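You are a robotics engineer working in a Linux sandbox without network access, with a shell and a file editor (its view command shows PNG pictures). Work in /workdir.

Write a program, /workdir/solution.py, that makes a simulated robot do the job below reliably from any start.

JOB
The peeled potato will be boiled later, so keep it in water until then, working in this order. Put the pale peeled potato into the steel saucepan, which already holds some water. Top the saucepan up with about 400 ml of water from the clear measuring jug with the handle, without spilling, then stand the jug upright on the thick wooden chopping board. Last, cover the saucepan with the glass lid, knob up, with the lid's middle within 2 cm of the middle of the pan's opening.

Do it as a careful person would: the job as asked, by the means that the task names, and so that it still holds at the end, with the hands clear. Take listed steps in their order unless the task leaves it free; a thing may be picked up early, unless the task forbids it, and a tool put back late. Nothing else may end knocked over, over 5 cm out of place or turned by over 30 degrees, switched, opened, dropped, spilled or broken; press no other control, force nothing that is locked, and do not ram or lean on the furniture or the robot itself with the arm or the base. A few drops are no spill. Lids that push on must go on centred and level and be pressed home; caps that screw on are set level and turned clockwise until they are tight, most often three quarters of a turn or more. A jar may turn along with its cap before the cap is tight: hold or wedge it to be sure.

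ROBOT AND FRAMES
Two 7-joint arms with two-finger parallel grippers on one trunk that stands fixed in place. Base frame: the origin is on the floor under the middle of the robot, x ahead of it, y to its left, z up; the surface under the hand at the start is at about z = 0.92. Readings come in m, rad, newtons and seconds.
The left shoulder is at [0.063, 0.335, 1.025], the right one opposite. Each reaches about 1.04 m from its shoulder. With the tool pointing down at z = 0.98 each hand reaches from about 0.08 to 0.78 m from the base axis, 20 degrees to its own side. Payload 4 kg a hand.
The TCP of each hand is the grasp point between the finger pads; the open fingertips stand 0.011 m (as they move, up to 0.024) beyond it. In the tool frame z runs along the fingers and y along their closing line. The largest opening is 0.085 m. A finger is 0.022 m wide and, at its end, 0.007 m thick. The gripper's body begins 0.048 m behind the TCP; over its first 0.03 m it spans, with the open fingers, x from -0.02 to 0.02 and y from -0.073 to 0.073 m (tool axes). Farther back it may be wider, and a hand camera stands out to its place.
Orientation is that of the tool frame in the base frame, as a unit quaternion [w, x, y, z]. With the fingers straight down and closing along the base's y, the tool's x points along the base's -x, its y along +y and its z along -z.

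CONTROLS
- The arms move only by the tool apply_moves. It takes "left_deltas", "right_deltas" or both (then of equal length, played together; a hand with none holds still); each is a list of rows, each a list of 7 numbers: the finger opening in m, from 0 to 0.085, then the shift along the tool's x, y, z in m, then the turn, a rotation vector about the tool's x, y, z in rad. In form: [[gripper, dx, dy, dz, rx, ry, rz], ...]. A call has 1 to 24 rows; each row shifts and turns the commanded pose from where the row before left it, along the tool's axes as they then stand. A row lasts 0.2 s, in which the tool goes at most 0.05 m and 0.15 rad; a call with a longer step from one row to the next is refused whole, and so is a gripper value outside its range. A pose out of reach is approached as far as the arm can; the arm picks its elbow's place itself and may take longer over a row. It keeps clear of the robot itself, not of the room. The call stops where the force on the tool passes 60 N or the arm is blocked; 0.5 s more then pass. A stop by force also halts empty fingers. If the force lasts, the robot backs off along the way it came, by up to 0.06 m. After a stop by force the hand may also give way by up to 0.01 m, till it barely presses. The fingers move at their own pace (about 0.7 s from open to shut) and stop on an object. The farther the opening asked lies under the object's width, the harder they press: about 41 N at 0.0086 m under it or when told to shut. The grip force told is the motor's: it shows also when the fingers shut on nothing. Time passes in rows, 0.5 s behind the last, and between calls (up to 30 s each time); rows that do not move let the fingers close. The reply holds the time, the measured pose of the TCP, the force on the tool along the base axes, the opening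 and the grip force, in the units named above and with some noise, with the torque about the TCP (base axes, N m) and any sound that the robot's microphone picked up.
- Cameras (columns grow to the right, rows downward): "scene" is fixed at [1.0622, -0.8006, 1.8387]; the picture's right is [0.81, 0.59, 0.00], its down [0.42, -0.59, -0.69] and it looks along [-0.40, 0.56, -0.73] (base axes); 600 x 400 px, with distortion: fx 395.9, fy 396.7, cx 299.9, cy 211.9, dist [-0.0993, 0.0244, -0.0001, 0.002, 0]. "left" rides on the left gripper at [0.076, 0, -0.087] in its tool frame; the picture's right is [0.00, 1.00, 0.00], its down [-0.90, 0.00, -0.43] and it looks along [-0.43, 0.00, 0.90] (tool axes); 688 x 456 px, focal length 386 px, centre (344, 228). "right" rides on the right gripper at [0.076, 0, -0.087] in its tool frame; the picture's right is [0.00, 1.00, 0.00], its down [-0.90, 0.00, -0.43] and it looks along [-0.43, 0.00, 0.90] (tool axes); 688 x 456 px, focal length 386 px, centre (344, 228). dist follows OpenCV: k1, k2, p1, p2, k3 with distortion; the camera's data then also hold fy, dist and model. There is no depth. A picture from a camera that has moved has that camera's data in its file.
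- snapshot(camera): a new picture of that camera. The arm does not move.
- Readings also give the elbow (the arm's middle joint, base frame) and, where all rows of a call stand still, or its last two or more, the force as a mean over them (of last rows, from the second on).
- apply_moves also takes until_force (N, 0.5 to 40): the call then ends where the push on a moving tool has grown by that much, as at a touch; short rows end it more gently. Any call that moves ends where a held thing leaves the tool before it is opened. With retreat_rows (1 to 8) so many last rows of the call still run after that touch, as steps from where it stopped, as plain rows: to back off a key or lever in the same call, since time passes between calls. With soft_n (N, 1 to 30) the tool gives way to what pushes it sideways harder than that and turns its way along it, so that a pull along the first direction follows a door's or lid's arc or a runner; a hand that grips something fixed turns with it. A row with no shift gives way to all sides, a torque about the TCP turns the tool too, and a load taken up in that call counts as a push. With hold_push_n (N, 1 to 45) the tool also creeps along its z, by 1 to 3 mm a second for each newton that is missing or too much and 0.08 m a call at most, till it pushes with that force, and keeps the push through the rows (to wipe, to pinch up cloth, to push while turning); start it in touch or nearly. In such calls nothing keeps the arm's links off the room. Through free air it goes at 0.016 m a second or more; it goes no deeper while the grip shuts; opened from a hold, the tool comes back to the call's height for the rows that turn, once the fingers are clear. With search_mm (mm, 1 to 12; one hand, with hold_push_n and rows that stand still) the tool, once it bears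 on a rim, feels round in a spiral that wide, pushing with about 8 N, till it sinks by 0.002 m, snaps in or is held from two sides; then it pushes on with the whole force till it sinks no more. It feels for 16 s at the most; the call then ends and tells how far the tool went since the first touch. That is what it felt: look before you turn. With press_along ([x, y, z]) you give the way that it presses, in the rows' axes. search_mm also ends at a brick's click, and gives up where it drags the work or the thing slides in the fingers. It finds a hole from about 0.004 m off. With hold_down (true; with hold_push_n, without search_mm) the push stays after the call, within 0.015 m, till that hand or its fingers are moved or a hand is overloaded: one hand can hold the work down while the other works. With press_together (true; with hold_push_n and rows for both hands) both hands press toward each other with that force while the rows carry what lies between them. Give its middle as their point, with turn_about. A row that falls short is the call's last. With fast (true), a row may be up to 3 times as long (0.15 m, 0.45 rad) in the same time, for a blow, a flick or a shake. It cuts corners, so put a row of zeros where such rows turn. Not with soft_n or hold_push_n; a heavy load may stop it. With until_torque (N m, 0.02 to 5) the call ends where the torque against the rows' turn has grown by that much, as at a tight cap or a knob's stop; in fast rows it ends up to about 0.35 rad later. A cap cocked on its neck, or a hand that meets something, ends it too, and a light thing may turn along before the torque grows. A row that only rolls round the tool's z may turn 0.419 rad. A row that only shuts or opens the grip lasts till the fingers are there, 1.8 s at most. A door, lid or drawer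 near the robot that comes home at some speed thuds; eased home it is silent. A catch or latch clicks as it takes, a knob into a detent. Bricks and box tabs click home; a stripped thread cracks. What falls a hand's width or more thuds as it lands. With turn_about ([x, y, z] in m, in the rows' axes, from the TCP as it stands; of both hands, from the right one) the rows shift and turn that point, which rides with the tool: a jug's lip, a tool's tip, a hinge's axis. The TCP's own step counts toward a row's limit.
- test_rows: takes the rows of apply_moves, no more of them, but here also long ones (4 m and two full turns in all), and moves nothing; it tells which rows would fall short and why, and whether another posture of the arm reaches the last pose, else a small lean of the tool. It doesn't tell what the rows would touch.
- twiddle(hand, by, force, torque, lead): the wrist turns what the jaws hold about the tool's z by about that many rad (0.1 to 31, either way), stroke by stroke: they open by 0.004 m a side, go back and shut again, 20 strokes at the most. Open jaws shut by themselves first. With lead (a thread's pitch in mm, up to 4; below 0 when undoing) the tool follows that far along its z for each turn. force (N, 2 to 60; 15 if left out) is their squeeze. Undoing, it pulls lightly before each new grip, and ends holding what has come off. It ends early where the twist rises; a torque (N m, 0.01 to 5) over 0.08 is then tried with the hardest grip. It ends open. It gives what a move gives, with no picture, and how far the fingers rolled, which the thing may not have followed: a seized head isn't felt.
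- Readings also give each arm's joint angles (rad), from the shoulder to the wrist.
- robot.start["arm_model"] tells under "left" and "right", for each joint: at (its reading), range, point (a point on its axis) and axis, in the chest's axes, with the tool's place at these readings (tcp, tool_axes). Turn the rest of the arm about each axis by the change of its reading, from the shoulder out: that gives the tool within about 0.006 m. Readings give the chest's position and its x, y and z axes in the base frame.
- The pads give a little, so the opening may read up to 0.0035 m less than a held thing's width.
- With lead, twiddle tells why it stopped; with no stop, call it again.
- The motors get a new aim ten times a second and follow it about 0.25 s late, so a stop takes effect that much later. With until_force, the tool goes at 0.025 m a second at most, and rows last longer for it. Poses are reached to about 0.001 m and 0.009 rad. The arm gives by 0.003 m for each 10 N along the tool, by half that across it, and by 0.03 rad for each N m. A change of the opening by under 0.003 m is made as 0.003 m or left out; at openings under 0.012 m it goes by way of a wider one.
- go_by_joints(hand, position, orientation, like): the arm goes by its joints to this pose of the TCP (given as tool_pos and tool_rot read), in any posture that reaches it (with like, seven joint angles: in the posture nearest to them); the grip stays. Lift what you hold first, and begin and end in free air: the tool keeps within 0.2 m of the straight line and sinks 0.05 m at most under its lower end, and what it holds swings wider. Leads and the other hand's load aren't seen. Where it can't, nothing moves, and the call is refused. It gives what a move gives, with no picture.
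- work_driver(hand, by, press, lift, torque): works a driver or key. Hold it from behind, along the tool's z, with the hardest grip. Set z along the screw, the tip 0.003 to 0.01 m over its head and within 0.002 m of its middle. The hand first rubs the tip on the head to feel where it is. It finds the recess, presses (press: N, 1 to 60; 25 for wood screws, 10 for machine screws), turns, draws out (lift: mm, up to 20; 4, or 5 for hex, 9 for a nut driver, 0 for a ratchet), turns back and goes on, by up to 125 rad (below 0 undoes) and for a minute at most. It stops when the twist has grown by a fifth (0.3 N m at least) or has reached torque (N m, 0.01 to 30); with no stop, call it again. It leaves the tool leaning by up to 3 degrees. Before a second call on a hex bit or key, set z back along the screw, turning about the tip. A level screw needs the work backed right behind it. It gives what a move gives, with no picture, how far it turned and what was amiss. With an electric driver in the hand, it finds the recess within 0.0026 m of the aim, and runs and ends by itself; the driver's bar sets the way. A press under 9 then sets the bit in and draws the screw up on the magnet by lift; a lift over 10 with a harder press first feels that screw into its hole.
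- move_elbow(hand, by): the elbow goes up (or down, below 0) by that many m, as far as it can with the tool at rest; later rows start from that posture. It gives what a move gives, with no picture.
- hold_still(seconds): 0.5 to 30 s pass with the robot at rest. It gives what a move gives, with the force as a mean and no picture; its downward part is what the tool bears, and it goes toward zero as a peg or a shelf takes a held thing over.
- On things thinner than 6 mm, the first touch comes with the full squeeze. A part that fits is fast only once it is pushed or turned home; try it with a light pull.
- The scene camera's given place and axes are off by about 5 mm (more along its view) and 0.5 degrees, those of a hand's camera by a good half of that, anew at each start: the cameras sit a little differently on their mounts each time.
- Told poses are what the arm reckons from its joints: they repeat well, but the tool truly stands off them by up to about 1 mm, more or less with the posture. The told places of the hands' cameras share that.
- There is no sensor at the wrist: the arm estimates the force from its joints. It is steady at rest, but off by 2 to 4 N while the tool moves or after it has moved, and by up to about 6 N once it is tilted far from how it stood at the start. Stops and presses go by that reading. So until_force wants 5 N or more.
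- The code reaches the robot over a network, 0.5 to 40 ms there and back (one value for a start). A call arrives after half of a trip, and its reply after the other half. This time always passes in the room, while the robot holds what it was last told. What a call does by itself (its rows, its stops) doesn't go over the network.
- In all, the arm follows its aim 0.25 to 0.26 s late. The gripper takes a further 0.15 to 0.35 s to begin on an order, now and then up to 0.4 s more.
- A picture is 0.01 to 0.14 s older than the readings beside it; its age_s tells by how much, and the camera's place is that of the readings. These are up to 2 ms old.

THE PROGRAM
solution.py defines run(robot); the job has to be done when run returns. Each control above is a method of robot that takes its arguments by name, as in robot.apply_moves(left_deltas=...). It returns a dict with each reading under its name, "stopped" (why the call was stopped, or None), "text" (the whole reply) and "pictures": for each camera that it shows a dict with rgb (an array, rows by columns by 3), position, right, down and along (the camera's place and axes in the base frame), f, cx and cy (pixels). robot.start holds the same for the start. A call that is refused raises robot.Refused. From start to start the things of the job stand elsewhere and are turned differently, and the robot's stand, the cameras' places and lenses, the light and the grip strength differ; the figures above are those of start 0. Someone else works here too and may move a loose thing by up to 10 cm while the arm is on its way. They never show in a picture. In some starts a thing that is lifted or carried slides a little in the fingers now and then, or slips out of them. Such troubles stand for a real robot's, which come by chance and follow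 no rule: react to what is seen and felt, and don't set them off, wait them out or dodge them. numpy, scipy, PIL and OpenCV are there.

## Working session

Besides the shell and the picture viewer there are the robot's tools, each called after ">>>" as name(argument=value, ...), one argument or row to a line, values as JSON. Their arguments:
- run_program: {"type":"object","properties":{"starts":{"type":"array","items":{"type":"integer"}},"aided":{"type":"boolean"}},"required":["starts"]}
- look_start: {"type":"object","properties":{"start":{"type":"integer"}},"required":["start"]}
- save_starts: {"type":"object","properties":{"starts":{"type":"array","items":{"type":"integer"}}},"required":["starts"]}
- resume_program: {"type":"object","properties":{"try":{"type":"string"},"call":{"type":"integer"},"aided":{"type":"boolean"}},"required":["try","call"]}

Start 0 reads:
clock: 0.0
left_tool_pos: [0.3578, 0.1151, 1.2241]
left_tool_rot: [-0.001, 0.001, 1.0, 0.001]
left_ft_force: [0.0, 0.0, 0.0]
left_wrist_torque: [0.0, 0.0, 0.0]
left_gripper_width: 0.0853
left_grasp_force: 0.0
left_joint angles: [0.503, 0.168, -0.155, 1.105, 0.028, 1.874, 2.494]
left_elbow: [0.1229, 0.302, 1.4398]
right_tool_pos: [0.3492, -0.1401, 1.2239]
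right_tool_rot: [0.0, 0.0, 1.0, 0.0]
right_ft_force: [0.0, 0.0, 0.0]
right_wrist_torque: [0.0, 0.0, 0.0]
right_gripper_width: 0.0853
right_grasp_force: 0.0
right_joint angles: [0.529, 0.108, -0.058, 1.171, 0.007, 1.862, 2.557]
right_elbow: [0.1022, -0.3118, 1.443]
chest position: [-0.0001, -0.0001, 1.0248]
chest axes: [[1.0, -0.0002, 0.0], [0.0002, 1.0, 0.0], [0.0, 0.0, 1.0]]
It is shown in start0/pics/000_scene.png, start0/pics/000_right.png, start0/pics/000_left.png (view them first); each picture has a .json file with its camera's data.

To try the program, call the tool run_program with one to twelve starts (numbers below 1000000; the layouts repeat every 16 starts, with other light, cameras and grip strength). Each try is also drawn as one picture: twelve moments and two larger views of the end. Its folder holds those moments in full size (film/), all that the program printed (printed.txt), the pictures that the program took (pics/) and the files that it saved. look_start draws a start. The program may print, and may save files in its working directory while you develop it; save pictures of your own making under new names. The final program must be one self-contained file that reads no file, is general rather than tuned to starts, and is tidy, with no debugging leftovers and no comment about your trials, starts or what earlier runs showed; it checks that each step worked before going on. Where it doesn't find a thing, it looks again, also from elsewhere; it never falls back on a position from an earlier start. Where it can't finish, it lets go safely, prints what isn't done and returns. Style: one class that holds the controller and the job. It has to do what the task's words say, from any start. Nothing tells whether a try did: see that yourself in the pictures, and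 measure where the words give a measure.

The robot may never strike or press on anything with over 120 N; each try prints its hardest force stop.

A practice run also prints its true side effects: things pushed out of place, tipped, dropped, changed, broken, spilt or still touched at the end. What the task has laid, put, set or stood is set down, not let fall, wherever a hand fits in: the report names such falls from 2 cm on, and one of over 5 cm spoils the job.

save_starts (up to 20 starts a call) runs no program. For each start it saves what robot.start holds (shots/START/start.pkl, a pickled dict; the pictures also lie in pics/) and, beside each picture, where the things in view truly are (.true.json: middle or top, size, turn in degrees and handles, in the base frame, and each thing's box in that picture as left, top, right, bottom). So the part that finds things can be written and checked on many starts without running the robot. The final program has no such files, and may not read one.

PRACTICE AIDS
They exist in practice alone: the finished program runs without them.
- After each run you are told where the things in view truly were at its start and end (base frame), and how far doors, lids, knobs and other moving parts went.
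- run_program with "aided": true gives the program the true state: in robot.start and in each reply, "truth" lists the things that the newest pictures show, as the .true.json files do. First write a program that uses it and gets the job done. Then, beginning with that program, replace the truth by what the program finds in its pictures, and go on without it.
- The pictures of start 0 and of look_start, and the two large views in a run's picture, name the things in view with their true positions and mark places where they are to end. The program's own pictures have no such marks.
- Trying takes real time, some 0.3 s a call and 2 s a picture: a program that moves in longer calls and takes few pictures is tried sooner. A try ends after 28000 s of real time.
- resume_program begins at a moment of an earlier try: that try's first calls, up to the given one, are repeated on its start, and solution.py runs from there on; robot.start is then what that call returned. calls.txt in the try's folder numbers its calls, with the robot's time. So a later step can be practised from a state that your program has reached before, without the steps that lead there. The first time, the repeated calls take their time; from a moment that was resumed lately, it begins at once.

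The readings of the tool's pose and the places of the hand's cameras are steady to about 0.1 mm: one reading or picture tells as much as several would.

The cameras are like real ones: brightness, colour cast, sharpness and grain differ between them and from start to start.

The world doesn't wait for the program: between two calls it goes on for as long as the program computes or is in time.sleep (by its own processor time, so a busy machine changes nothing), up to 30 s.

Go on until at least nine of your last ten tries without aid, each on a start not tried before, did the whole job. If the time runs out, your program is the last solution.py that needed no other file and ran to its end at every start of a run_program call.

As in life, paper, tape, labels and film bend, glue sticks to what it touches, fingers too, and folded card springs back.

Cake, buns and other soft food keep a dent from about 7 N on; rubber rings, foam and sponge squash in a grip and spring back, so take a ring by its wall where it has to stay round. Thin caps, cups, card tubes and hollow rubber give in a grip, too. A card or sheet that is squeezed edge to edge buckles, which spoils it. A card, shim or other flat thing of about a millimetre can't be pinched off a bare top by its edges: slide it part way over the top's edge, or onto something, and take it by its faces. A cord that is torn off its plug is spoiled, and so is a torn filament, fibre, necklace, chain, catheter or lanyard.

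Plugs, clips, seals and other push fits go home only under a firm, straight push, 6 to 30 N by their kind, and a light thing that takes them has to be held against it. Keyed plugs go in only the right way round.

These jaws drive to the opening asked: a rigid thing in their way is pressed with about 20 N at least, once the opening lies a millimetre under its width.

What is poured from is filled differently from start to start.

```bash
cd /workdir; ls -laR . | head -50; cat start0/pics/*.json; nproc; free -g; python3 -c "import cv2, scipy, numpy; print(cv2.__version__, scipy.__version__, numpy.__version__)"; pip list 2>/dev/null
```

```text
.:
total 16
drwxr-xr-x  4 agent agent 4096 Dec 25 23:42 .
drwxr-xr-x 22 root  root  4096 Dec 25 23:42 ..
drwxr-xr-x  2 agent agent 4096 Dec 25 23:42 pics
drwxr-xr-x  3 agent agent 4096 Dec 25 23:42 start0

./pics:
total 8
drwxr-xr-x 2 agent agent 4096 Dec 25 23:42 .
drwxr-xr-x 4 agent agent 4096 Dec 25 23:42 ..

./start0:
total 12
drwxr-xr-x 3 agent agent 4096 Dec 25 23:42 .
drwxr-xr-x 4 agent agent 4096 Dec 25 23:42 ..
drwxr-xr-x 2 agent agent 4096 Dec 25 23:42 pics

./start0/pics:
total 1128
drwxr-xr-x 2 agent agent   4096 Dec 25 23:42 .
drwxr-xr-x 3 agent agent   4096 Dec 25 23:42 ..
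-rw-r--r-- 1 agent agent    196 Jan  1  1970 000_left.json
-rw-r--r-- 1 agent agent 367678 Jan  1  1970 000_left.png
-rw-r--r-- 1 agent agent    198 Jan  1  1970 000_right.json
-rw-r--r-- 1 agent agent 402097 Jan  1  1970 000_right.png
-rw-r--r-- 1 agent agent    275 Jan  1  1970 000_scene.json
-rw-r--r-- 1 agent agent 357921 Jan  1  1970 000_scene.png
{"position": [0.2806, 0.115, 1.3116], "right": [0.0004, 1.0, -0.0003], "down": [0.9028, -0.0002, 0.4301], "along": [0.4301, -0.0004, -0.9028], "f": 386.1, "cx": 344.0, "cy": 228.0, "age_s": 0.034}{"position": [0.2729, -0.1394, 1.3107], "right": [-0.0008, 1.0, -0.0017], "down": [0.9022, 0.0014, 0.4313], "along": [0.4313, -0.0011, -0.9022], "f": 386.1, "cx": 344.0, "cy": 228.0, "age_s": 0.046}{"position": [1.0622, -0.8006, 1.8387], "right": [0.8106, 0.5856, 0.0], "down": [0.4248, -0.588, -0.6883], "along": [-0.4031, 0.5579, -0.7254], "f": 395.9, "cx": 299.9, "cy": 211.9, "fy": 396.7, "dist": [-0.0993, 0.0244, -0.0001, 0.002, 0], "model": "radial", "age_s": 0.077}2
               total        used        free      shared  buff/cache   available
Mem:               3           0           3           0           0           3
Swap:              0           0           0
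4.12.0 1.16.1 2.3.5
```

View /workdir/start0/pics/000_scene.png

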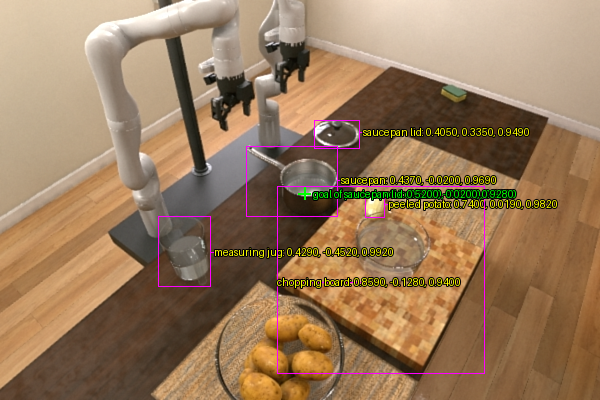

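View /workdir/start0/pics/000_right.png

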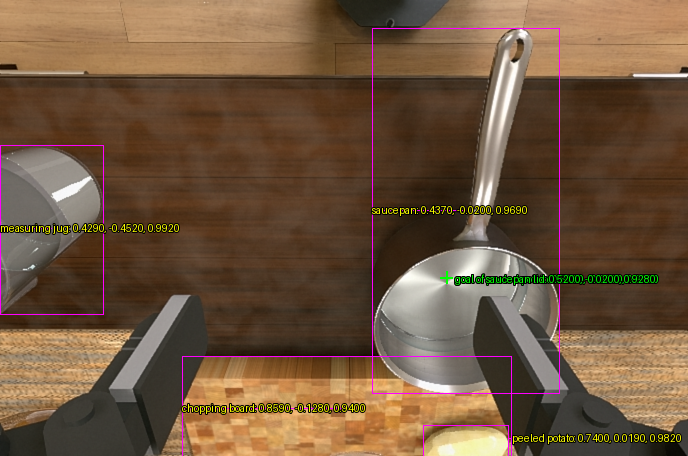

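View /workdir/start0/pics/000_left.png

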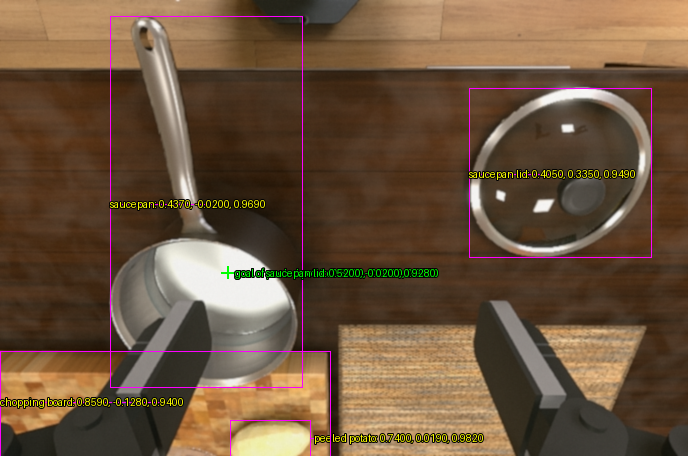

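>>> save_starts(
  starts=[0,1,2,3,4,5,6,7,8,9,10,11,12,13,14,15],
)

```text
shots/0: start.pkl, pics/000_scene.true.json, pics/000_right.true.json, pics/000_left.true.json
shots/1: start.pkl, pics/000_scene.true.json, pics/000_right.true.json, pics/000_left.true.json
shots/2: start.pkl, pics/000_scene.true.json, pics/000_right.true.json, pics/000_left.true.json
shots/3: start.pkl, pics/000_scene.true.json, pics/000_right.true.json, pics/000_left.true.json
shots/4: start.pkl, pics/000_scene.true.json, pics/000_right.true.json, pics/000_left.true.json
shots/5: start.pkl, pics/000_scene.true.json, pics/000_right.true.json, pics/000_left.true.json
shots/6: start.pkl, pics/000_scene.true.json, pics/000_right.true.json, pics/000_left.true.json
shots/7: start.pkl, pics/000_scene.true.json, pics/000_right.true.json, pics/000_left.true.json
shots/8: start.pkl, pics/000_scene.true.json, pics/000_right.true.json, pics/000_left.true.json
shots/9: start.pkl, pics/000_scene.true.json, pics/000_right.true.json, pics/000_left.true.json
shots/10: start.pkl, pics/000_scene.true.json, pics/000_right.true.json, pics/000_left.true.json
shots/11: start.pkl, pics/000_scene.true.json, pics/000_right.true.json, pics/000_left.true.json
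shots/12: start.pkl, pics/000_scene.true.json, pics/000_right.true.json, pics/000_left.true.json
shots/13: start.pkl, pics/000_scene.true.json, pics/000_right.true.json, pics/000_left.true.json
shots/14: start.pkl, pics/000_scene.true.json, pics/000_right.true.json, pics/000_left.true.json
shots/15: start.pkl, pics/000_scene.true.json, pics/000_right.true.json, pics/000_left.true.json
```

```bash
cd /workdir; ls shots/0 shots/0/pics; cat shots/0/pics/000_scene.true.json; echo; python3 -c "
import pickle
d=pickle.load(open('shots/0/start.pkl','rb'))
for k,v in d.items():
    if k=='pictures':
        for c,p in v.items(): print(c,{a:(b if a!='rgb' else b.shape) for a,b in p.items()})
    else: print(k,repr(v))
"
python3 - <<'E'
import cv2,numpy as np
for g in range(4):
    ims=[cv2.imread(f'shots/{s}/pics/000_scene.png') for s in range(4*g,4*g+4)]
    m=np.vstack([np.hstack(ims[:2]),np.hstack(ims[2:])])
    cv2.imwrite(f'/tmp/scene{g}.png',cv2.resize(m,None,fx=1.5,fy=1.5,interpolation=cv2.INTER_CUBIC))
E
```

```text
shots/0:
pics
start.pkl

shots/0/pics:
000_left.json
000_left.png
000_left.true.json
000_right.json
000_right.png
000_right.true.json
000_scene.json
000_scene.png
000_scene.true.json
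{"time_s": 0.0, "things": [{"name": "peeled potato", "centre": [0.74, 0.019, 0.982], "size": [0.108, 0.054, 0.047], "yaw": -71.0, "tilt": 25, "foot_top_z": [0.949, 1.016], "box": [365, 192, 384, 217]}, {"name": "saucepan", "centre": [0.437, -0.02, 0.969], "size": [0.344, 0.178, 0.097], "yaw": 180.0, "tilt": 0, "foot_top_z": [0.92, 1.017], "handles": [[0.327, -0.02, 1.005]], "box": [246, 146, 337, 216]}, {"name": "measuring jug", "centre": [0.429, -0.452, 0.992], "size": [0.173, 0.12, 0.145], "yaw": -21.0, "tilt": 0, "foot_top_z": [0.92, 1.065], "handles": [[0.504, -0.481, 1.0]], "box": [158, 216, 210, 286]}, {"name": "chopping board", "centre": [0.859, -0.128, 0.94], "size": [0.44, 0.429, 0.04], "yaw": -90.0, "tilt": 0, "foot_top_z": [0.92, 0.96], "box": [277, 186, 484, 373]}, {"name": "saucepan lid", "centre": [0.405, 0.335, 0.949], "size": [0.18, 0.18, 0.058], "yaw": 148.0, "tilt": 0, "foot_top_z": [0.92, 0.978], "handles": [[0.405, 0.335, 0.972]], "box": [314, 120, 359, 148]}]}
stopped None
text 'clock: 0.0\nleft_tool_pos: [0.3578, 0.1151, 1.2241]\nleft_tool_rot: [-0.001, 0.001, 1.0, 0.001]\nleft_ft_force: [0.0, 0.0, 0.0]\nleft_wrist_torque: [0.0, 0.0, 0.0]\nleft_gripper_width: 0.0853\nleft_grasp_force: 0.0\nleft_joint angles: [0.503, 0.168, -0.155, 1.105, 0.028, 1.874, 2.494]\nleft_elbow: [0.1229, 0.302, 1.4398]\nright_tool_pos: [0.3492, -0.1401, 1.2239]\nright_tool_rot: [0.0, 0.0, 1.0, 0.0]\nright_ft_force: [0.0, 0.0, 0.0]\nright_wrist_torque: [0.0, 0.0, 0.0]\nright_gripper_width: 0.0853\nright_grasp_force: 0.0\nright_joint angles: [0.529, 0.108, -0.058, 1.171, 0.007, 1.862, 2.557]\nright_elbow: [0.1022, -0.3118, 1.443]\nchest position: [-0.0001, -0.0001, 1.0248]\nchest axes: [[1.0, -0.0002, 0.0], [0.0002, 1.0, 0.0], [0.0, 0.0, 1.0]]'
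clock 0.0
left_tool_pos [0.3578, 0.1151, 1.2241]
left_tool_rot [-0.001, 0.001, 1.0, 0.001]
left_ft_force [0.0, 0.0, 0.0]
left_wrist_torque [0.0, 0.0, 0.0]
left_gripper_width 0.0853
left_grasp_force 0.0
left_joint angles [0.503, 0.168, -0.155, 1.105, 0.028, 1.874, 2.494]
left_elbow [0.1229, 0.302, 1.4398]
right_tool_pos [0.3492, -0.1401, 1.2239]
right_tool_rot [0.0, 0.0, 1.0, 0.0]
right_ft_force [0.0, 0.0, 0.0]
right_wrist_torque [0.0, 0.0, 0.0]
right_gripper_width 0.0853
right_grasp_force 0.0
right_joint angles [0.529, 0.108, -0.058, 1.171, 0.007, 1.862, 2.557]
right_elbow [0.1022, -0.3118, 1.443]
chest position [-0.0001, -0.0001, 1.0248]
chest axes [[1.0, -0.0002, 0.0], [0.0002, 1.0, 0.0], [0.0, 0.0, 1.0]]
scene {'position': array([ 1.0622, -0.8006,  1.8387]), 'right': array([0.8106, 0.5856, 0.    ]), 'down': array([ 0.4248, -0.588 , -0.6883]), 'along': array([-0.4031,  0.5579, -0.7254]), 'f': 395.9, 'cx': 299.9, 'cy': 211.9, 'fy': 396.7, 'dist': array([-0.0993,  0.0244, -0.0001,  0.002 ,  0.    ]), 'model': 'radial', 'age_s': 0.077, 'rgb': (400, 600, 3)}
right {'position': array([ 0.2729, -0.1394,  1.3107]), 'right': array([-8.0e-04,  1.0e+00, -1.7e-03]), 'down': array([0.9022, 0.0014, 0.4313]), 'along': array([ 0.4313, -0.0011, -0.9022]), 'f': 386.1, 'cx': 344.0, 'cy': 228.0, 'age_s': 0.046, 'rgb': (456, 688, 3)}
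left {'position': array([0.2806, 0.115 , 1.3116]), 'right': array([ 4.e-04,  1.e+00, -3.e-04]), 'down': array([ 9.028e-01, -2.000e-04,  4.301e-01]), 'along': array([ 4.301e-01, -4.000e-04, -9.028e-01]), 'f': 386.1, 'cx': 344.0, 'cy': 228.0, 'age_s': 0.034, 'rgb': (456, 688, 3)}
arm_model {'left': {'at': [0.50335, 0.16685, -0.15551, 1.10392, 0.02723, 1.87431, 2.4946], 'range': [[-3.05433, 3.05433], [-2.19911, 2.19911], [-3.05433, 3.05433], [0.03491, 2.53073], [-3.05433, 3.05433], [-2.04204, 2.04204], [-3.05433, 3.05433]], 'point': [[0.06, 0.33, -0.1284], [0.0626, 0.3347, 0.0], [0.0963, 0.3234, 0.2075], [0.123, 0.3015, 0.4151], [0.2777, 0.1762, 0.4772], [0.3582, 0.115, 0.5087], [0.3579, 0.1151, 0.3412]], 'axis': [[0.0, 0.0, -1.0], [0.4823, 0.876, 0.0], [0.1455, -0.0801, 0.9861], [0.6103, 0.7917, -0.0257], [0.7608, -0.5769, 0.2972], [0.6041, 0.7969, 0.0003], [-0.0012, 0.0013, -1.0]], 'slides': [False, False, False, False, False, False, False], 'tcp': [0.3577, 0.1152, 0.1992], 'tool_axes': [[-1.0, 0.0017, 0.0012], [0.0017, 1.0, 0.0013], [-0.0012, 0.0013, -1.0]]}, 'right': {'at': [0.52953, 0.10891, -0.05707, 1.17024, 0.00663, 1.86244, 2.55673], 'range': [[-3.05433, 3.05433], [-2.19911, 2.19911], [-3.05433, 3.05433], [0.03491, 2.53073], [-3.05433, 3.05433], [-2.04204, 2.04204], [-3.05433, 3.05433]], 'point': [[0.06, -0.33, -0.1284], [0.0627, -0.3346, 0.0], [0.0857, -0.3286, 0.2091], [0.1019, -0.3117, 0.4183], [0.2648, -0.1963, 0.4783], [0.3494, -0.1402, 0.5088], [0.3493, -0.14, 0.3413]], 'axis': [[0.0, 0.0, 1.0], [-0.5051, 0.863, 0.0], [-0.0938, -0.0549, -0.9941], [-0.5532, 0.833, 0.0062], [-0.7988, -0.5284, -0.2877], [-0.5517, 0.8341, -0.0001], [-0.0001, 0.0001, 1.0]], 'slides': [False, False, False, False, False, False, False], 'tcp': [0.3493, -0.1401, 0.1993], 'tool_axes':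 [[-1.0, 0.0004, -0.0001], [0.0004, 1.0, -0.0001], [0.0001, -0.0001, -1.0]]}}
```

View /tmp/scene0.png

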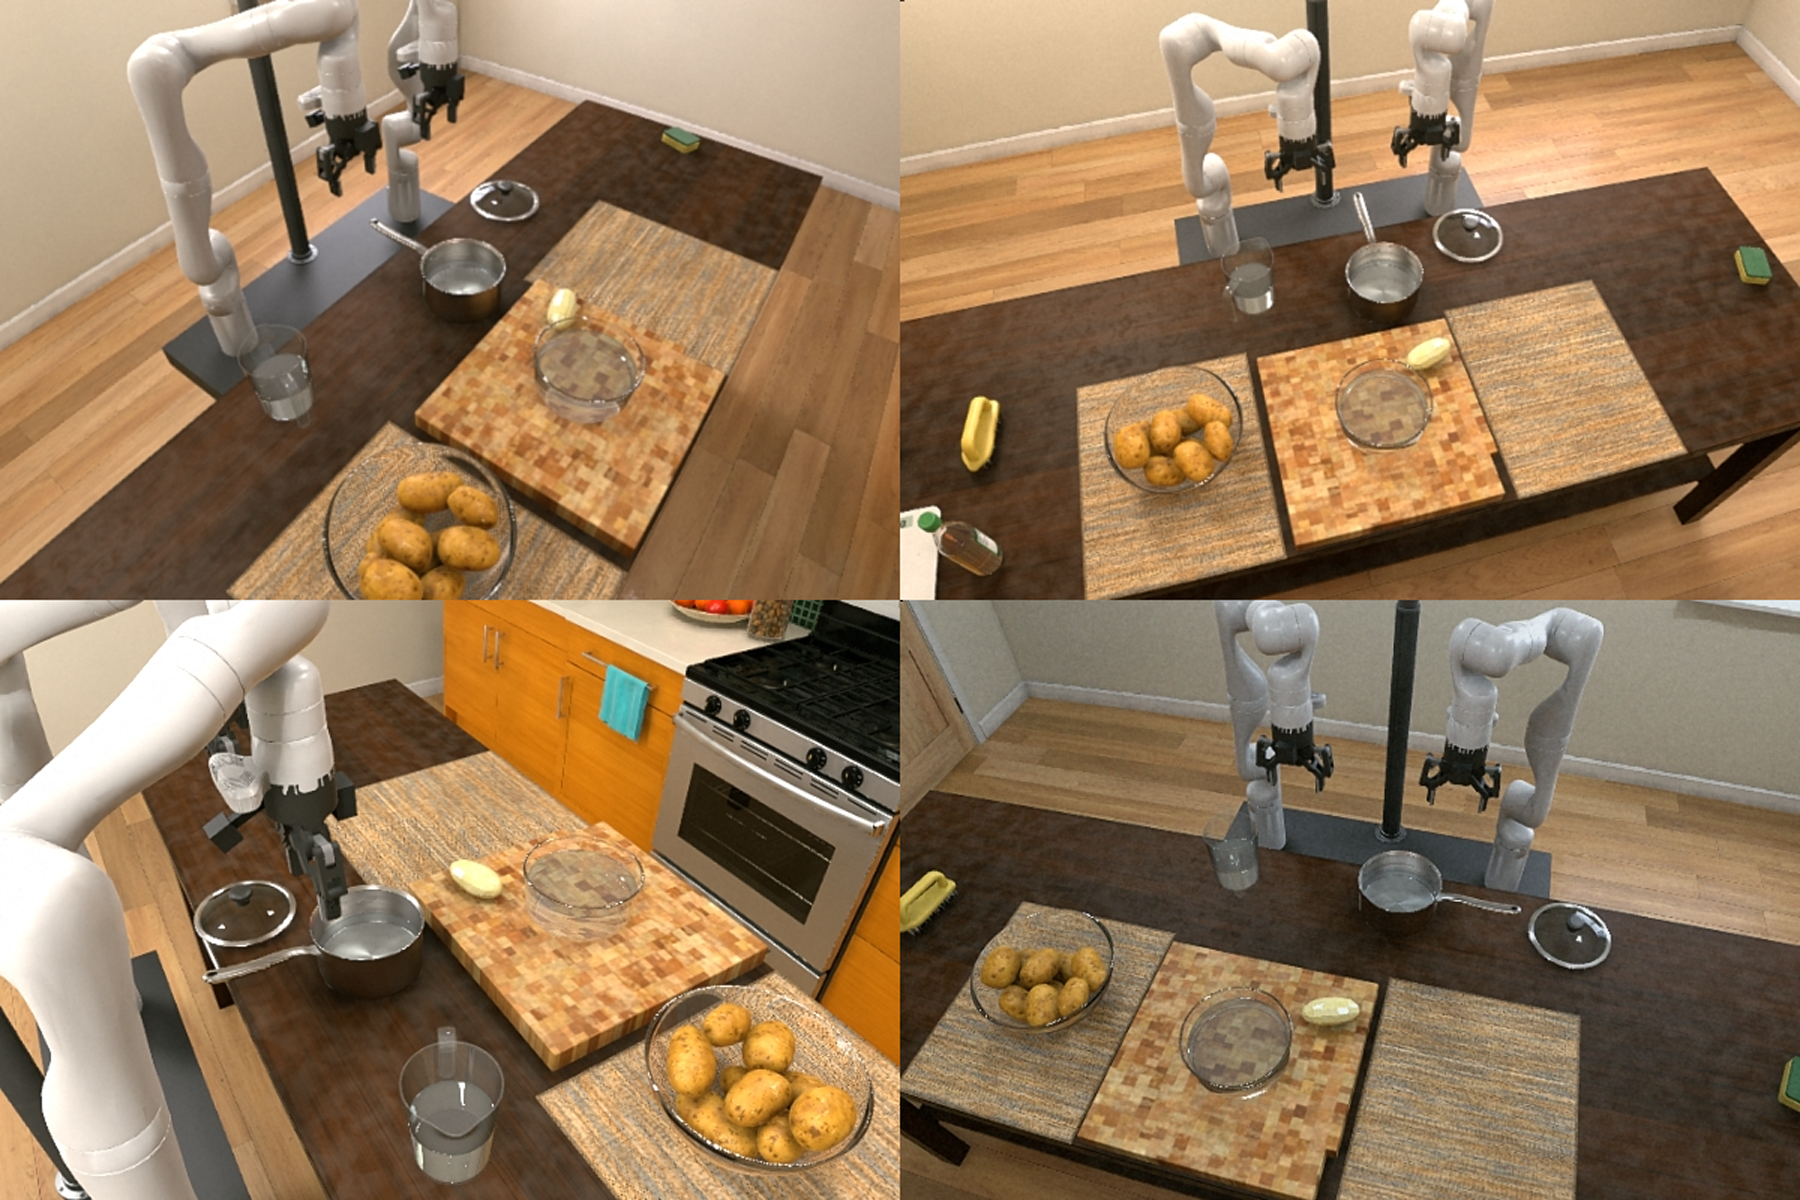

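View /tmp/scene1.png

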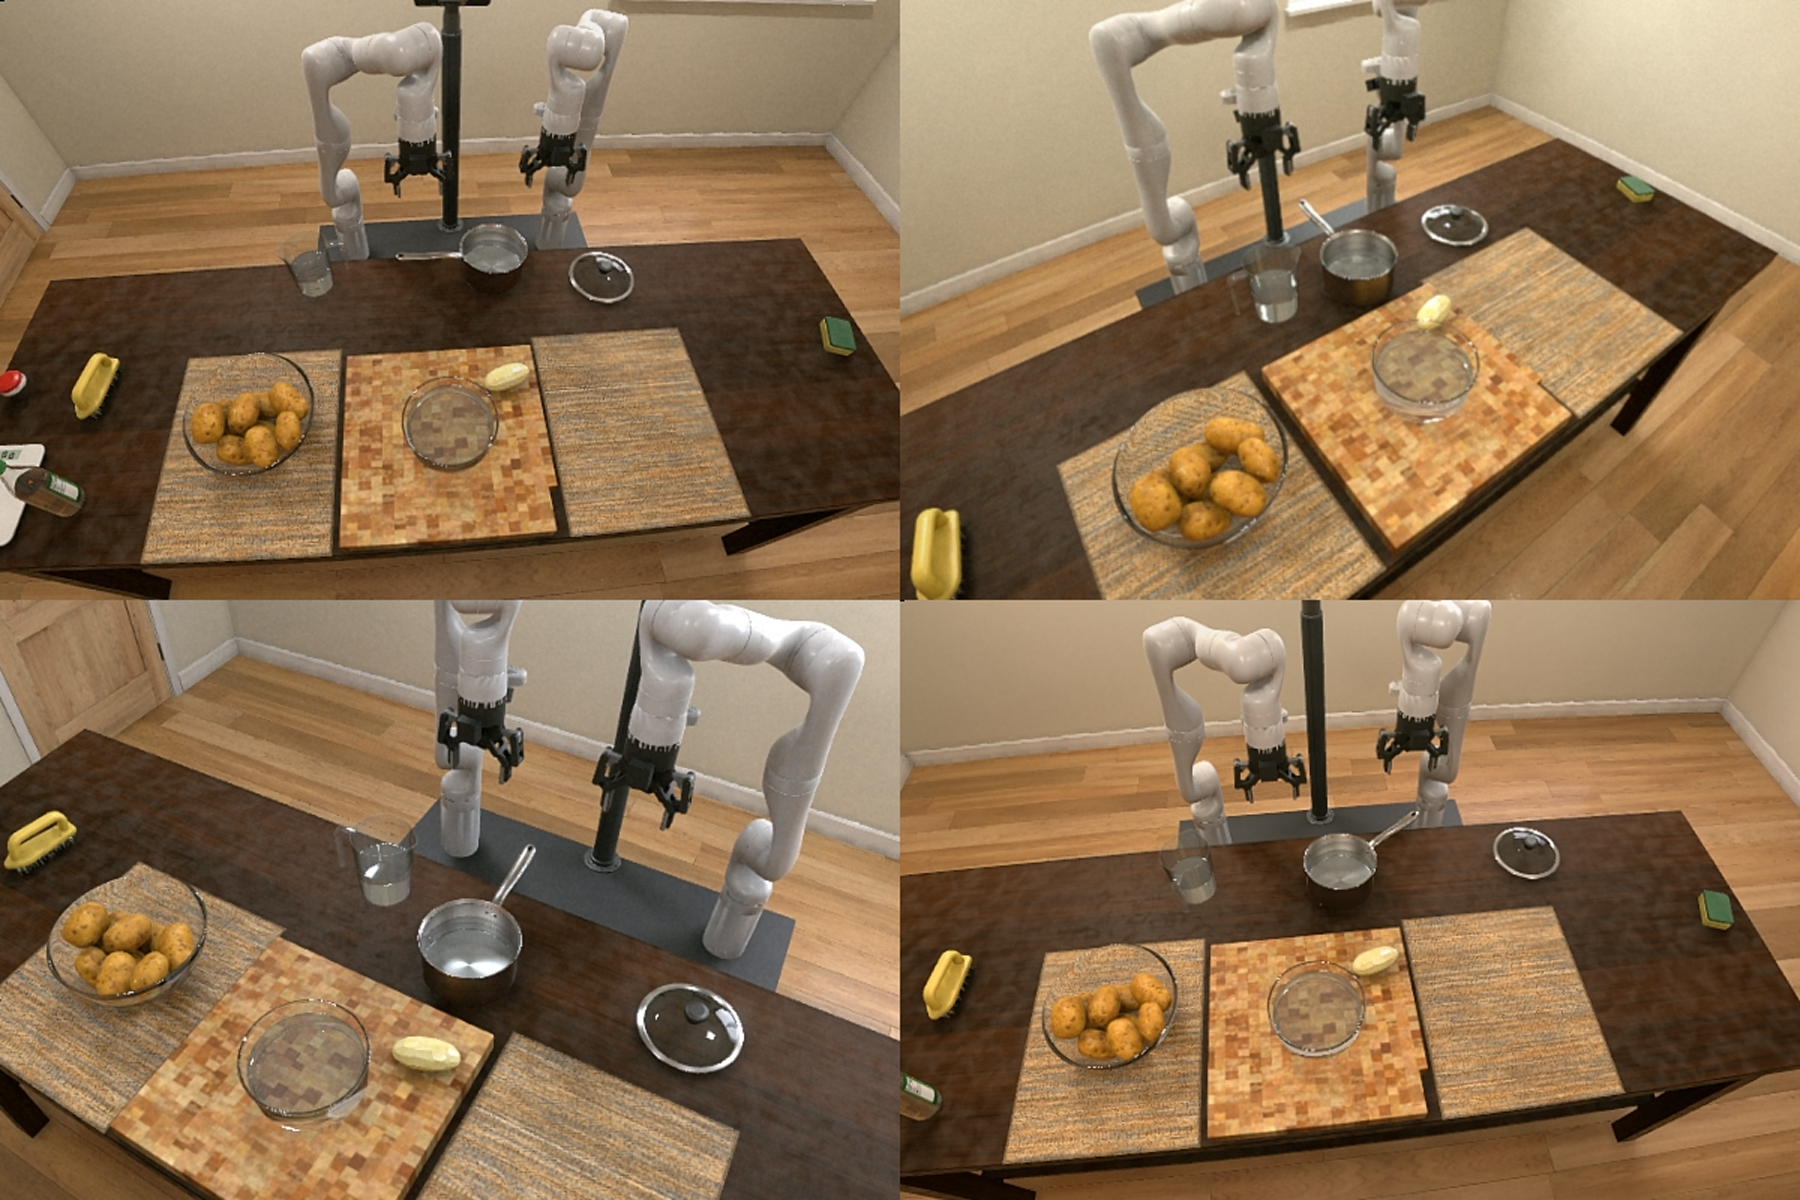

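```bash
cd /workdir; python3 - <<'E'
import json,pickle
for name in ['peeled potato','saucepan','measuring jug','saucepan lid','chopping board']:
    print(name)
    for s in range(16):
        th={}
        for c in ['scene','left','right']:
            for t in json.load(open(f'shots/{s}/pics/000_{c}.true.json'))['things']: th[t['name']]=t
        t=th.get(name)
        print(' ',s,t and (t['centre'],t['size'],t['yaw'],t['tilt'],t['foot_top_z'],t.get('handles')))
for s in range(16):
    d=pickle.load(open(f'shots/{s}/start.pkl','rb'))
    p=d['pictures']['scene']
    print(s,p['position'],p['f'],p['rgb'].shape,d['pictures']['left']['f'],d['pictures']['left']['rgb'].shape, d['left_tool_pos'],d['right_tool_pos'],d['chest position'], d['arm_model']['left']['point'][0])
E
```

```text
peeled potato
  0 ([0.74, 0.019, 0.982], [0.108, 0.054, 0.047], -71.0, 25, [0.949, 1.016], None)
  1 ([0.69, 0.069, 0.982], [0.108, 0.054, 0.047], -71.0, 25, [0.949, 1.016], None)
  2 ([0.69, 0.069, 0.982], [0.108, 0.054, 0.047], -71.0, 25, [0.949, 1.016], None)
  3 ([0.69, 0.019, 0.982], [0.108, 0.054, 0.047], -71.0, 25, [0.949, 1.016], None)
  4 ([0.69, 0.069, 0.982], [0.108, 0.054, 0.047], -71.0, 25, [0.949, 1.016], None)
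  5 ([0.64, 0.019, 0.982], [0.108, 0.054, 0.047], -71.0, 25, [0.949, 1.016], None)
  6 ([0.74, -0.031, 0.982], [0.108, 0.054, 0.047], -71.0, 25, [0.949, 1.016], None)
  7 ([0.64, 0.069, 0.982], [0.108, 0.054, 0.047], -71.0, 25, [0.949, 1.016], None)
  8 ([0.69, 0.019, 0.982], [0.108, 0.054, 0.047], -71.0, 25, [0.949, 1.016], None)
  9 ([0.69, 0.019, 0.982], [0.108, 0.054, 0.047], -71.0, 25, [0.949, 1.016], None)
  10 ([0.69, 0.019, 0.982], [0.108, 0.054, 0.047], -71.0, 25, [0.949, 1.016], None)
  11 ([0.64, 0.019, 0.982], [0.108, 0.054, 0.047], -71.0, 25, [0.949, 1.016], None)
  12 ([0.64, 0.019, 0.982], [0.108, 0.054, 0.047], -71.0, 25, [0.949, 1.016], None)
  13 ([0.69, 0.019, 0.982], [0.108, 0.054, 0.047], -71.0, 25, [0.949, 1.016], None)
  14 ([0.74, 0.019, 0.982], [0.108, 0.054, 0.047], -71.0, 25, [0.949, 1.016], None)
  15 ([0.69, 0.019, 0.982], [0.108, 0.054, 0.047], -71.0, 25, [0.949, 1.016], None)
saucepan
  0 ([0.437, -0.02, 0.969], [0.344, 0.178, 0.097], 180.0, 0, [0.92, 1.017], [[0.327, -0.02, 1.005]])
  1 ([0.387, 0.03, 0.969], [0.344, 0.178, 0.097], 180.0, 0, [0.92, 1.017], [[0.278, 0.03, 1.005]])
  2 ([0.387, 0.03, 0.969], [0.344, 0.178, 0.097], 180.0, 0, [0.92, 1.017], [[0.278, 0.03, 1.005]])
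  3 ([0.371, 0.171, 0.969], [0.344, 0.178, 0.097], 84.0, 0, [0.92, 1.017], [[0.382, 0.28, 1.005]])
  4 ([0.326, 0.002, 0.969], [0.344, 0.178, 0.097], -86.0, 0, [0.92, 1.017], [[0.333, -0.107, 1.005]])
  5 ([0.337, -0.02, 0.969], [0.344, 0.178, 0.097], 180.0, 0, [0.92, 1.017], [[0.227, -0.02, 1.005]])
  6 ([0.437, -0.07, 0.969], [0.344, 0.178, 0.097], 180.0, 0, [0.92, 1.017], [[0.327, -0.07, 1.005]])
  7 ([0.327, 0.091, 0.969], [0.344, 0.178, 0.097], 122.0, 0, [0.92, 1.017], [[0.269, 0.183, 1.005]])
  8 ([0.35, 0.025, 0.969], [0.344, 0.178, 0.097], 97.0, 0, [0.92, 1.017], [[0.336, 0.134, 1.005]])
  9 ([0.387, -0.02, 0.969], [0.344, 0.178, 0.097], 180.0, 0, [0.92, 1.017], [[0.277, -0.02, 1.005]])
  10 ([0.387, -0.02, 0.969], [0.344, 0.178, 0.097], 180.0, 0, [0.92, 1.017], [[0.277, -0.02, 1.005]])
  11 ([0.337, -0.02, 0.969], [0.344, 0.178, 0.097], 180.0, 0, [0.92, 1.017], [[0.227, -0.02, 1.005]])
  12 ([0.337, -0.02, 0.969], [0.344, 0.178, 0.097], 180.0, 0, [0.92, 1.017], [[0.227, -0.02, 1.005]])
  13 ([0.401, -0.137, 0.969], [0.344, 0.178, 0.097], -96.0, 0, [0.92, 1.017], [[0.389, -0.245, 1.005]])
  14 ([0.437, -0.02, 0.969], [0.344, 0.178, 0.097], 180.0, 0, [0.92, 1.017], [[0.327, -0.02, 1.005]])
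  15 ([0.387, -0.02, 0.969], [0.344, 0.178, 0.097], 180.0, 0, [0.92, 1.017], [[0.277, -0.02, 1.005]])
measuring jug
  0 ([0.429, -0.452, 0.992], [0.173, 0.12, 0.145], -21.0, 0, [0.92, 1.065], [[0.504, -0.481, 1.0]])
  1 ([0.413, -0.283, 0.992], [0.173, 0.12, 0.145], -39.0, 0, [0.92, 1.065], [[0.476, -0.334, 1.0]])
  2 ([0.419, -0.319, 0.992], [0.173, 0.12, 0.145], 64.0, 0, [0.92, 1.065], [[0.454, -0.246, 1.0]])
  3 ([0.368, -0.288, 0.992], [0.173, 0.12, 0.145], 26.0, 0, [0.92, 1.065], [[0.44, -0.253, 1.0]])
  4 ([0.327, -0.388, 0.992], [0.173, 0.12, 0.145], 102.0, 0, [0.92, 1.065], [[0.31, -0.309, 1.0]])
  5 ([0.379, -0.238, 0.992], [0.173, 0.12, 0.145], -94.0, 0, [0.92, 1.065], [[0.374, -0.318, 1.0]])
  6 ([0.42, -0.323, 0.992], [0.173, 0.12, 0.145], -84.0, 0, [0.92, 1.065], [[0.429, -0.402, 1.0]])
  7 ([0.362, -0.348, 0.992], [0.173, 0.12, 0.145], -11.0, 0, [0.92, 1.065], [[0.441, -0.363, 1.0]])
  8 ([0.439, -0.432, 0.992], [0.173, 0.12, 0.145], 140.0, 0, [0.92, 1.065], [[0.377, -0.38, 1.0]])
  9 ([0.431, -0.437, 0.992], [0.173, 0.12, 0.145], -14.0, 0, [0.92, 1.065], [[0.509, -0.457, 1.0]])
  10 ([0.398, -0.413, 0.992], [0.173, 0.12, 0.145], -48.0, 0, [0.92, 1.065], [[0.451, -0.473, 1.0]])
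  11 ([0.325, -0.266, 0.992], [0.173, 0.12, 0.145], 124.0, 0, [0.92, 1.065], [[0.28, -0.199, 1.0]])
  12 ([0.392, -0.393, 0.992], [0.173, 0.12, 0.145], -93.0, 0, [0.92, 1.065], [[0.388, -0.473, 1.0]])
  13 ([0.322, -0.442, 0.992], [0.173, 0.12, 0.145], 95.0, 0, [0.92, 1.065], [[0.314, -0.361, 1.0]])
  14 ([0.402, -0.206, 0.992], [0.173, 0.12, 0.145], -168.0, 0, [0.92, 1.065], [[0.323, -0.223, 1.0]])
  15 ([0.379, -0.239, 0.992], [0.173, 0.12, 0.145], -82.0, 0, [0.92, 1.065], [[0.39, -0.319, 1.0]])
saucepan lid
  0 ([0.405, 0.335, 0.949], [0.18, 0.18, 0.058], 148.0, 0, [0.92, 0.978], [[0.405, 0.335, 0.972]])
  1 ([0.343, 0.293, 0.949], [0.18, 0.18, 0.058], -46.0, 0, [0.92, 0.978], [[0.343, 0.293, 0.972]])
  2 ([0.327, 0.25, 0.949], [0.18, 0.18, 0.058], -7.0, 0, [0.92, 0.978], [[0.327, 0.25, 0.972]])
  3 ([0.354, 0.469, 0.949], [0.18, 0.18, 0.058], -93.0, 0, [0.92, 0.978], [[0.354, 0.469, 0.972]])
  4 ([0.372, 0.386, 0.949], [0.18, 0.18, 0.058], -64.0, 0, [0.92, 0.978], [[0.372, 0.386, 0.972]])
  5 ([0.386, 0.33, 0.949], [0.18, 0.18, 0.058], 92.0, 0, [0.92, 0.978], [[0.386, 0.33, 0.972]])
  6 ([0.454, 0.32, 0.949], [0.18, 0.18, 0.058], 159.0, 0, [0.92, 0.978], [[0.454, 0.32, 0.972]])
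  7 ([0.327, 0.531, 0.949], [0.18, 0.18, 0.058], 102.0, 0, [0.92, 0.978], [[0.327, 0.531, 0.972]])
  8 ([0.368, 0.499, 0.949], [0.18, 0.18, 0.058], 160.0, 0, [0.92, 0.978], [[0.368, 0.499, 0.972]])
  9 ([0.36, 0.336, 0.949], [0.18, 0.18, 0.058], 161.0, 0, [0.92, 0.978], [[0.36, 0.336, 0.972]])
  10 ([0.38, 0.262, 0.949], [0.18, 0.18, 0.058], 116.0, 0, [0.92, 0.978], [[0.38, 0.262, 0.972]])
  11 ([0.356, 0.22, 0.949], [0.18, 0.18, 0.058], -75.0, 0, [0.92, 0.978], [[0.356, 0.22, 0.972]])
  12 ([0.371, 0.362, 0.949], [0.18, 0.18, 0.058], 92.0, 0, [0.92, 0.978], [[0.371, 0.362, 0.972]])
  13 ([0.369, 0.454, 0.949], [0.18, 0.18, 0.058], -165.0, 0, [0.92, 0.978], [[0.369, 0.454, 0.972]])
  14 ([0.377, 0.472, 0.949], [0.18, 0.18, 0.058], 95.0, 0, [0.92, 0.978], [[0.377, 0.472, 0.972]])
  15 ([0.344, 0.329, 0.949], [0.18, 0.18, 0.058], 1.0, 0, [0.92, 0.978], [[0.344, 0.329, 0.972]])
chopping board
  0 ([0.859, -0.128, 0.94], [0.44, 0.429, 0.04], -90.0, 0, [0.92, 0.96], None)
  1 ([0.809, -0.078, 0.94], [0.44, 0.429, 0.04], -90.0, 0, [0.92, 0.96], None)
  2 ([0.809, -0.078, 0.94], [0.44, 0.429, 0.04], -90.0, 0, [0.92, 0.96], None)
  3 ([0.809, -0.128, 0.94], [0.44, 0.429, 0.04], -90.0, 0, [0.92, 0.96], None)
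  4 ([0.809, -0.078, 0.94], [0.44, 0.429, 0.04], -90.0, 0, [0.92, 0.96], None)
  5 ([0.759, -0.128, 0.94], [0.44, 0.429, 0.04], -90.0, 0, [0.92, 0.96], None)
  6 ([0.859, -0.178, 0.94], [0.44, 0.429, 0.04], -90.0, 0, [0.92, 0.96], None)
  7 ([0.759, -0.078, 0.94], [0.44, 0.429, 0.04], -90.0, 0, [0.92, 0.96], None)
  8 ([0.809, -0.128, 0.94], [0.44, 0.429, 0.04], -90.0, 0, [0.92, 0.96], None)
  9 ([0.809, -0.128, 0.94], [0.44, 0.429, 0.04], -90.0, 0, [0.92, 0.96], None)
  10 ([0.809, -0.128, 0.94], [0.44, 0.429, 0.04], -90.0, 0, [0.92, 0.96], None)
  11 ([0.759, -0.128, 0.94], [0.44, 0.429, 0.04], -90.0, 0, [0.92, 0.96], None)
  12 ([0.759, -0.128, 0.94], [0.44, 0.429, 0.04], -90.0, 0, [0.92, 0.96], None)
  13 ([0.809, -0.128, 0.94], [0.44, 0.429, 0.04], -90.0, 0, [0.92, 0.96], None)
  14 ([0.859, -0.128, 0.94], [0.44, 0.429, 0.04], -90.0, 0, [0.92, 0.96], None)
  15 ([0.81, -0.128, 0.94], [0.44, 0.429, 0.04], -90.0, 0, [0.92, 0.96], None)
0 [ 1.0622 -0.8006  1.8387] 395.9 (400, 600, 3) 386.1 (456, 688, 3) [0.3578, 0.1151, 1.2241] [0.3492, -0.1401, 1.2239] [-0.0001, -0.0001, 1.0248] [0.06, 0.33, -0.1284]
1 [ 1.4108 -0.2868  2.2507] 454.5 (400, 600, 3) 386.1 (456, 688, 3) [0.3465, 0.1463, 1.2237] [0.3528, -0.1298, 1.2243] [0.0002, 0.0, 1.0249] [0.06, 0.33, -0.1284]
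2 [ 0.175  -0.7572  1.7276] 476.6 (400, 600, 3) 386.1 (456, 688, 3) [0.3351, 0.1723, 1.2241] [0.3419, -0.1567, 1.2565] [-0.0001, 0.0, 1.0248] [0.06, 0.33, -0.1284]
3 [1.2631 0.1864 2.0106] 418.9 (400, 600, 3) 386.1 (456, 688, 3) [0.3325, 0.1756, 1.2241] [0.3509, -0.1349, 1.2242] [-0.0001, 0.0002, 1.0248] [0.06, 0.33, -0.1284]
4 [ 1.2145 -0.1016  1.9546] 325.9 (400, 600, 3) 386.1 (456, 688, 3) [0.3186, 0.1997, 1.224] [0.3626, -0.1008, 1.2505] [0.0, -0.0001, 1.0248] [0.06, 0.33, -0.1284]
5 [ 1.1545 -0.5653  1.7616] 340.4 (400, 600, 3) 386.1 (456, 688, 3) [0.3577, 0.1174, 1.2242] [0.3292, -0.183, 1.2239] [0.0001, 0.0001, 1.0249] [0.06, 0.33, -0.1284]
6 [1.2637 0.2888 1.9756] 489.6 (400, 600, 3) 386.1 (456, 688, 3) [0.3549, 0.1251, 1.2458] [0.3456, -0.1484, 1.224] [0.0001, -0.0, 1.0246] [0.06, 0.33, -0.1284]
7 [ 1.2173 -0.0613  2.0008] 357.1 (400, 600, 3) 386.1 (456, 688, 3) [0.3331, 0.1751, 1.2536] [0.3566, -0.1203, 1.2241] [0.0002, 0.0, 1.0249] [0.06, 0.33, -0.1284]
8 [ 1.2267 -0.5706  1.8268] 345.0 (400, 600, 3) 386.1 (456, 688, 3) [0.3459, 0.1455, 1.2239] [0.3212, -0.1958, 1.2239] [0.0001, -0.0, 1.0247] [0.06, 0.33, -0.1284]
9 [ 1.0948 -0.7853  1.7572] 391.1 (400, 600, 3) 386.1 (456, 688, 3) [0.347, 0.1453, 1.224] [0.3498, -0.1393, 1.2242] [-0.0001, 0.0, 1.0247] [0.06, 0.33, -0.1284]
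10 [1.2113 0.2261 1.9563] 483.7 (400, 600, 3) 386.1 (456, 688, 3) [0.3607, 0.1065, 1.2241] [0.3483, -0.1429, 1.2239] [-0.0, 0.0, 1.0248] [0.06, 0.33, -0.1284]
11 [1.2947 0.0465 1.839 ] 411.5 (400, 600, 3) 386.1 (456, 688, 3) [0.3623, 0.1025, 1.2242] [0.3254, -0.1877, 1.2243] [0.0, 0.0001, 1.0249] [0.06, 0.33, -0.1284]
12 [ 1.2869 -0.0661  1.8743] 375.6 (400, 600, 3) 386.1 (456, 688, 3) [0.3555, 0.1224, 1.2248] [0.3516, -0.1338, 1.2241] [-0.0002, 0.0, 1.0247] [0.06, 0.33, -0.1284]
13 [ 0.7036 -0.7243  1.9748] 438.4 (400, 600, 3) 386.1 (456, 688, 3) [0.3492, 0.1393, 1.2244] [0.3476, -0.144, 1.2242] [0.0001, 0.0002, 1.0248] [0.06, 0.33, -0.1284]
14 [ 1.3368 -0.093   1.9865] 363.4 (400, 600, 3) 386.1 (456, 688, 3) [0.3505, 0.1362, 1.2241] [0.3604, -0.1076, 1.2474] [0.0001, -0.0, 1.0248] [0.06, 0.33, -0.1284]
15 [ 1.128  -0.2833  1.9976] 331.3 (400, 600, 3) 386.1 (456, 688, 3) [0.355, 0.1235, 1.2246] [0.3423, -0.1563, 1.2546] [-0.0002, -0.0001, 1.0249] [0.06, 0.33, -0.1284]
```

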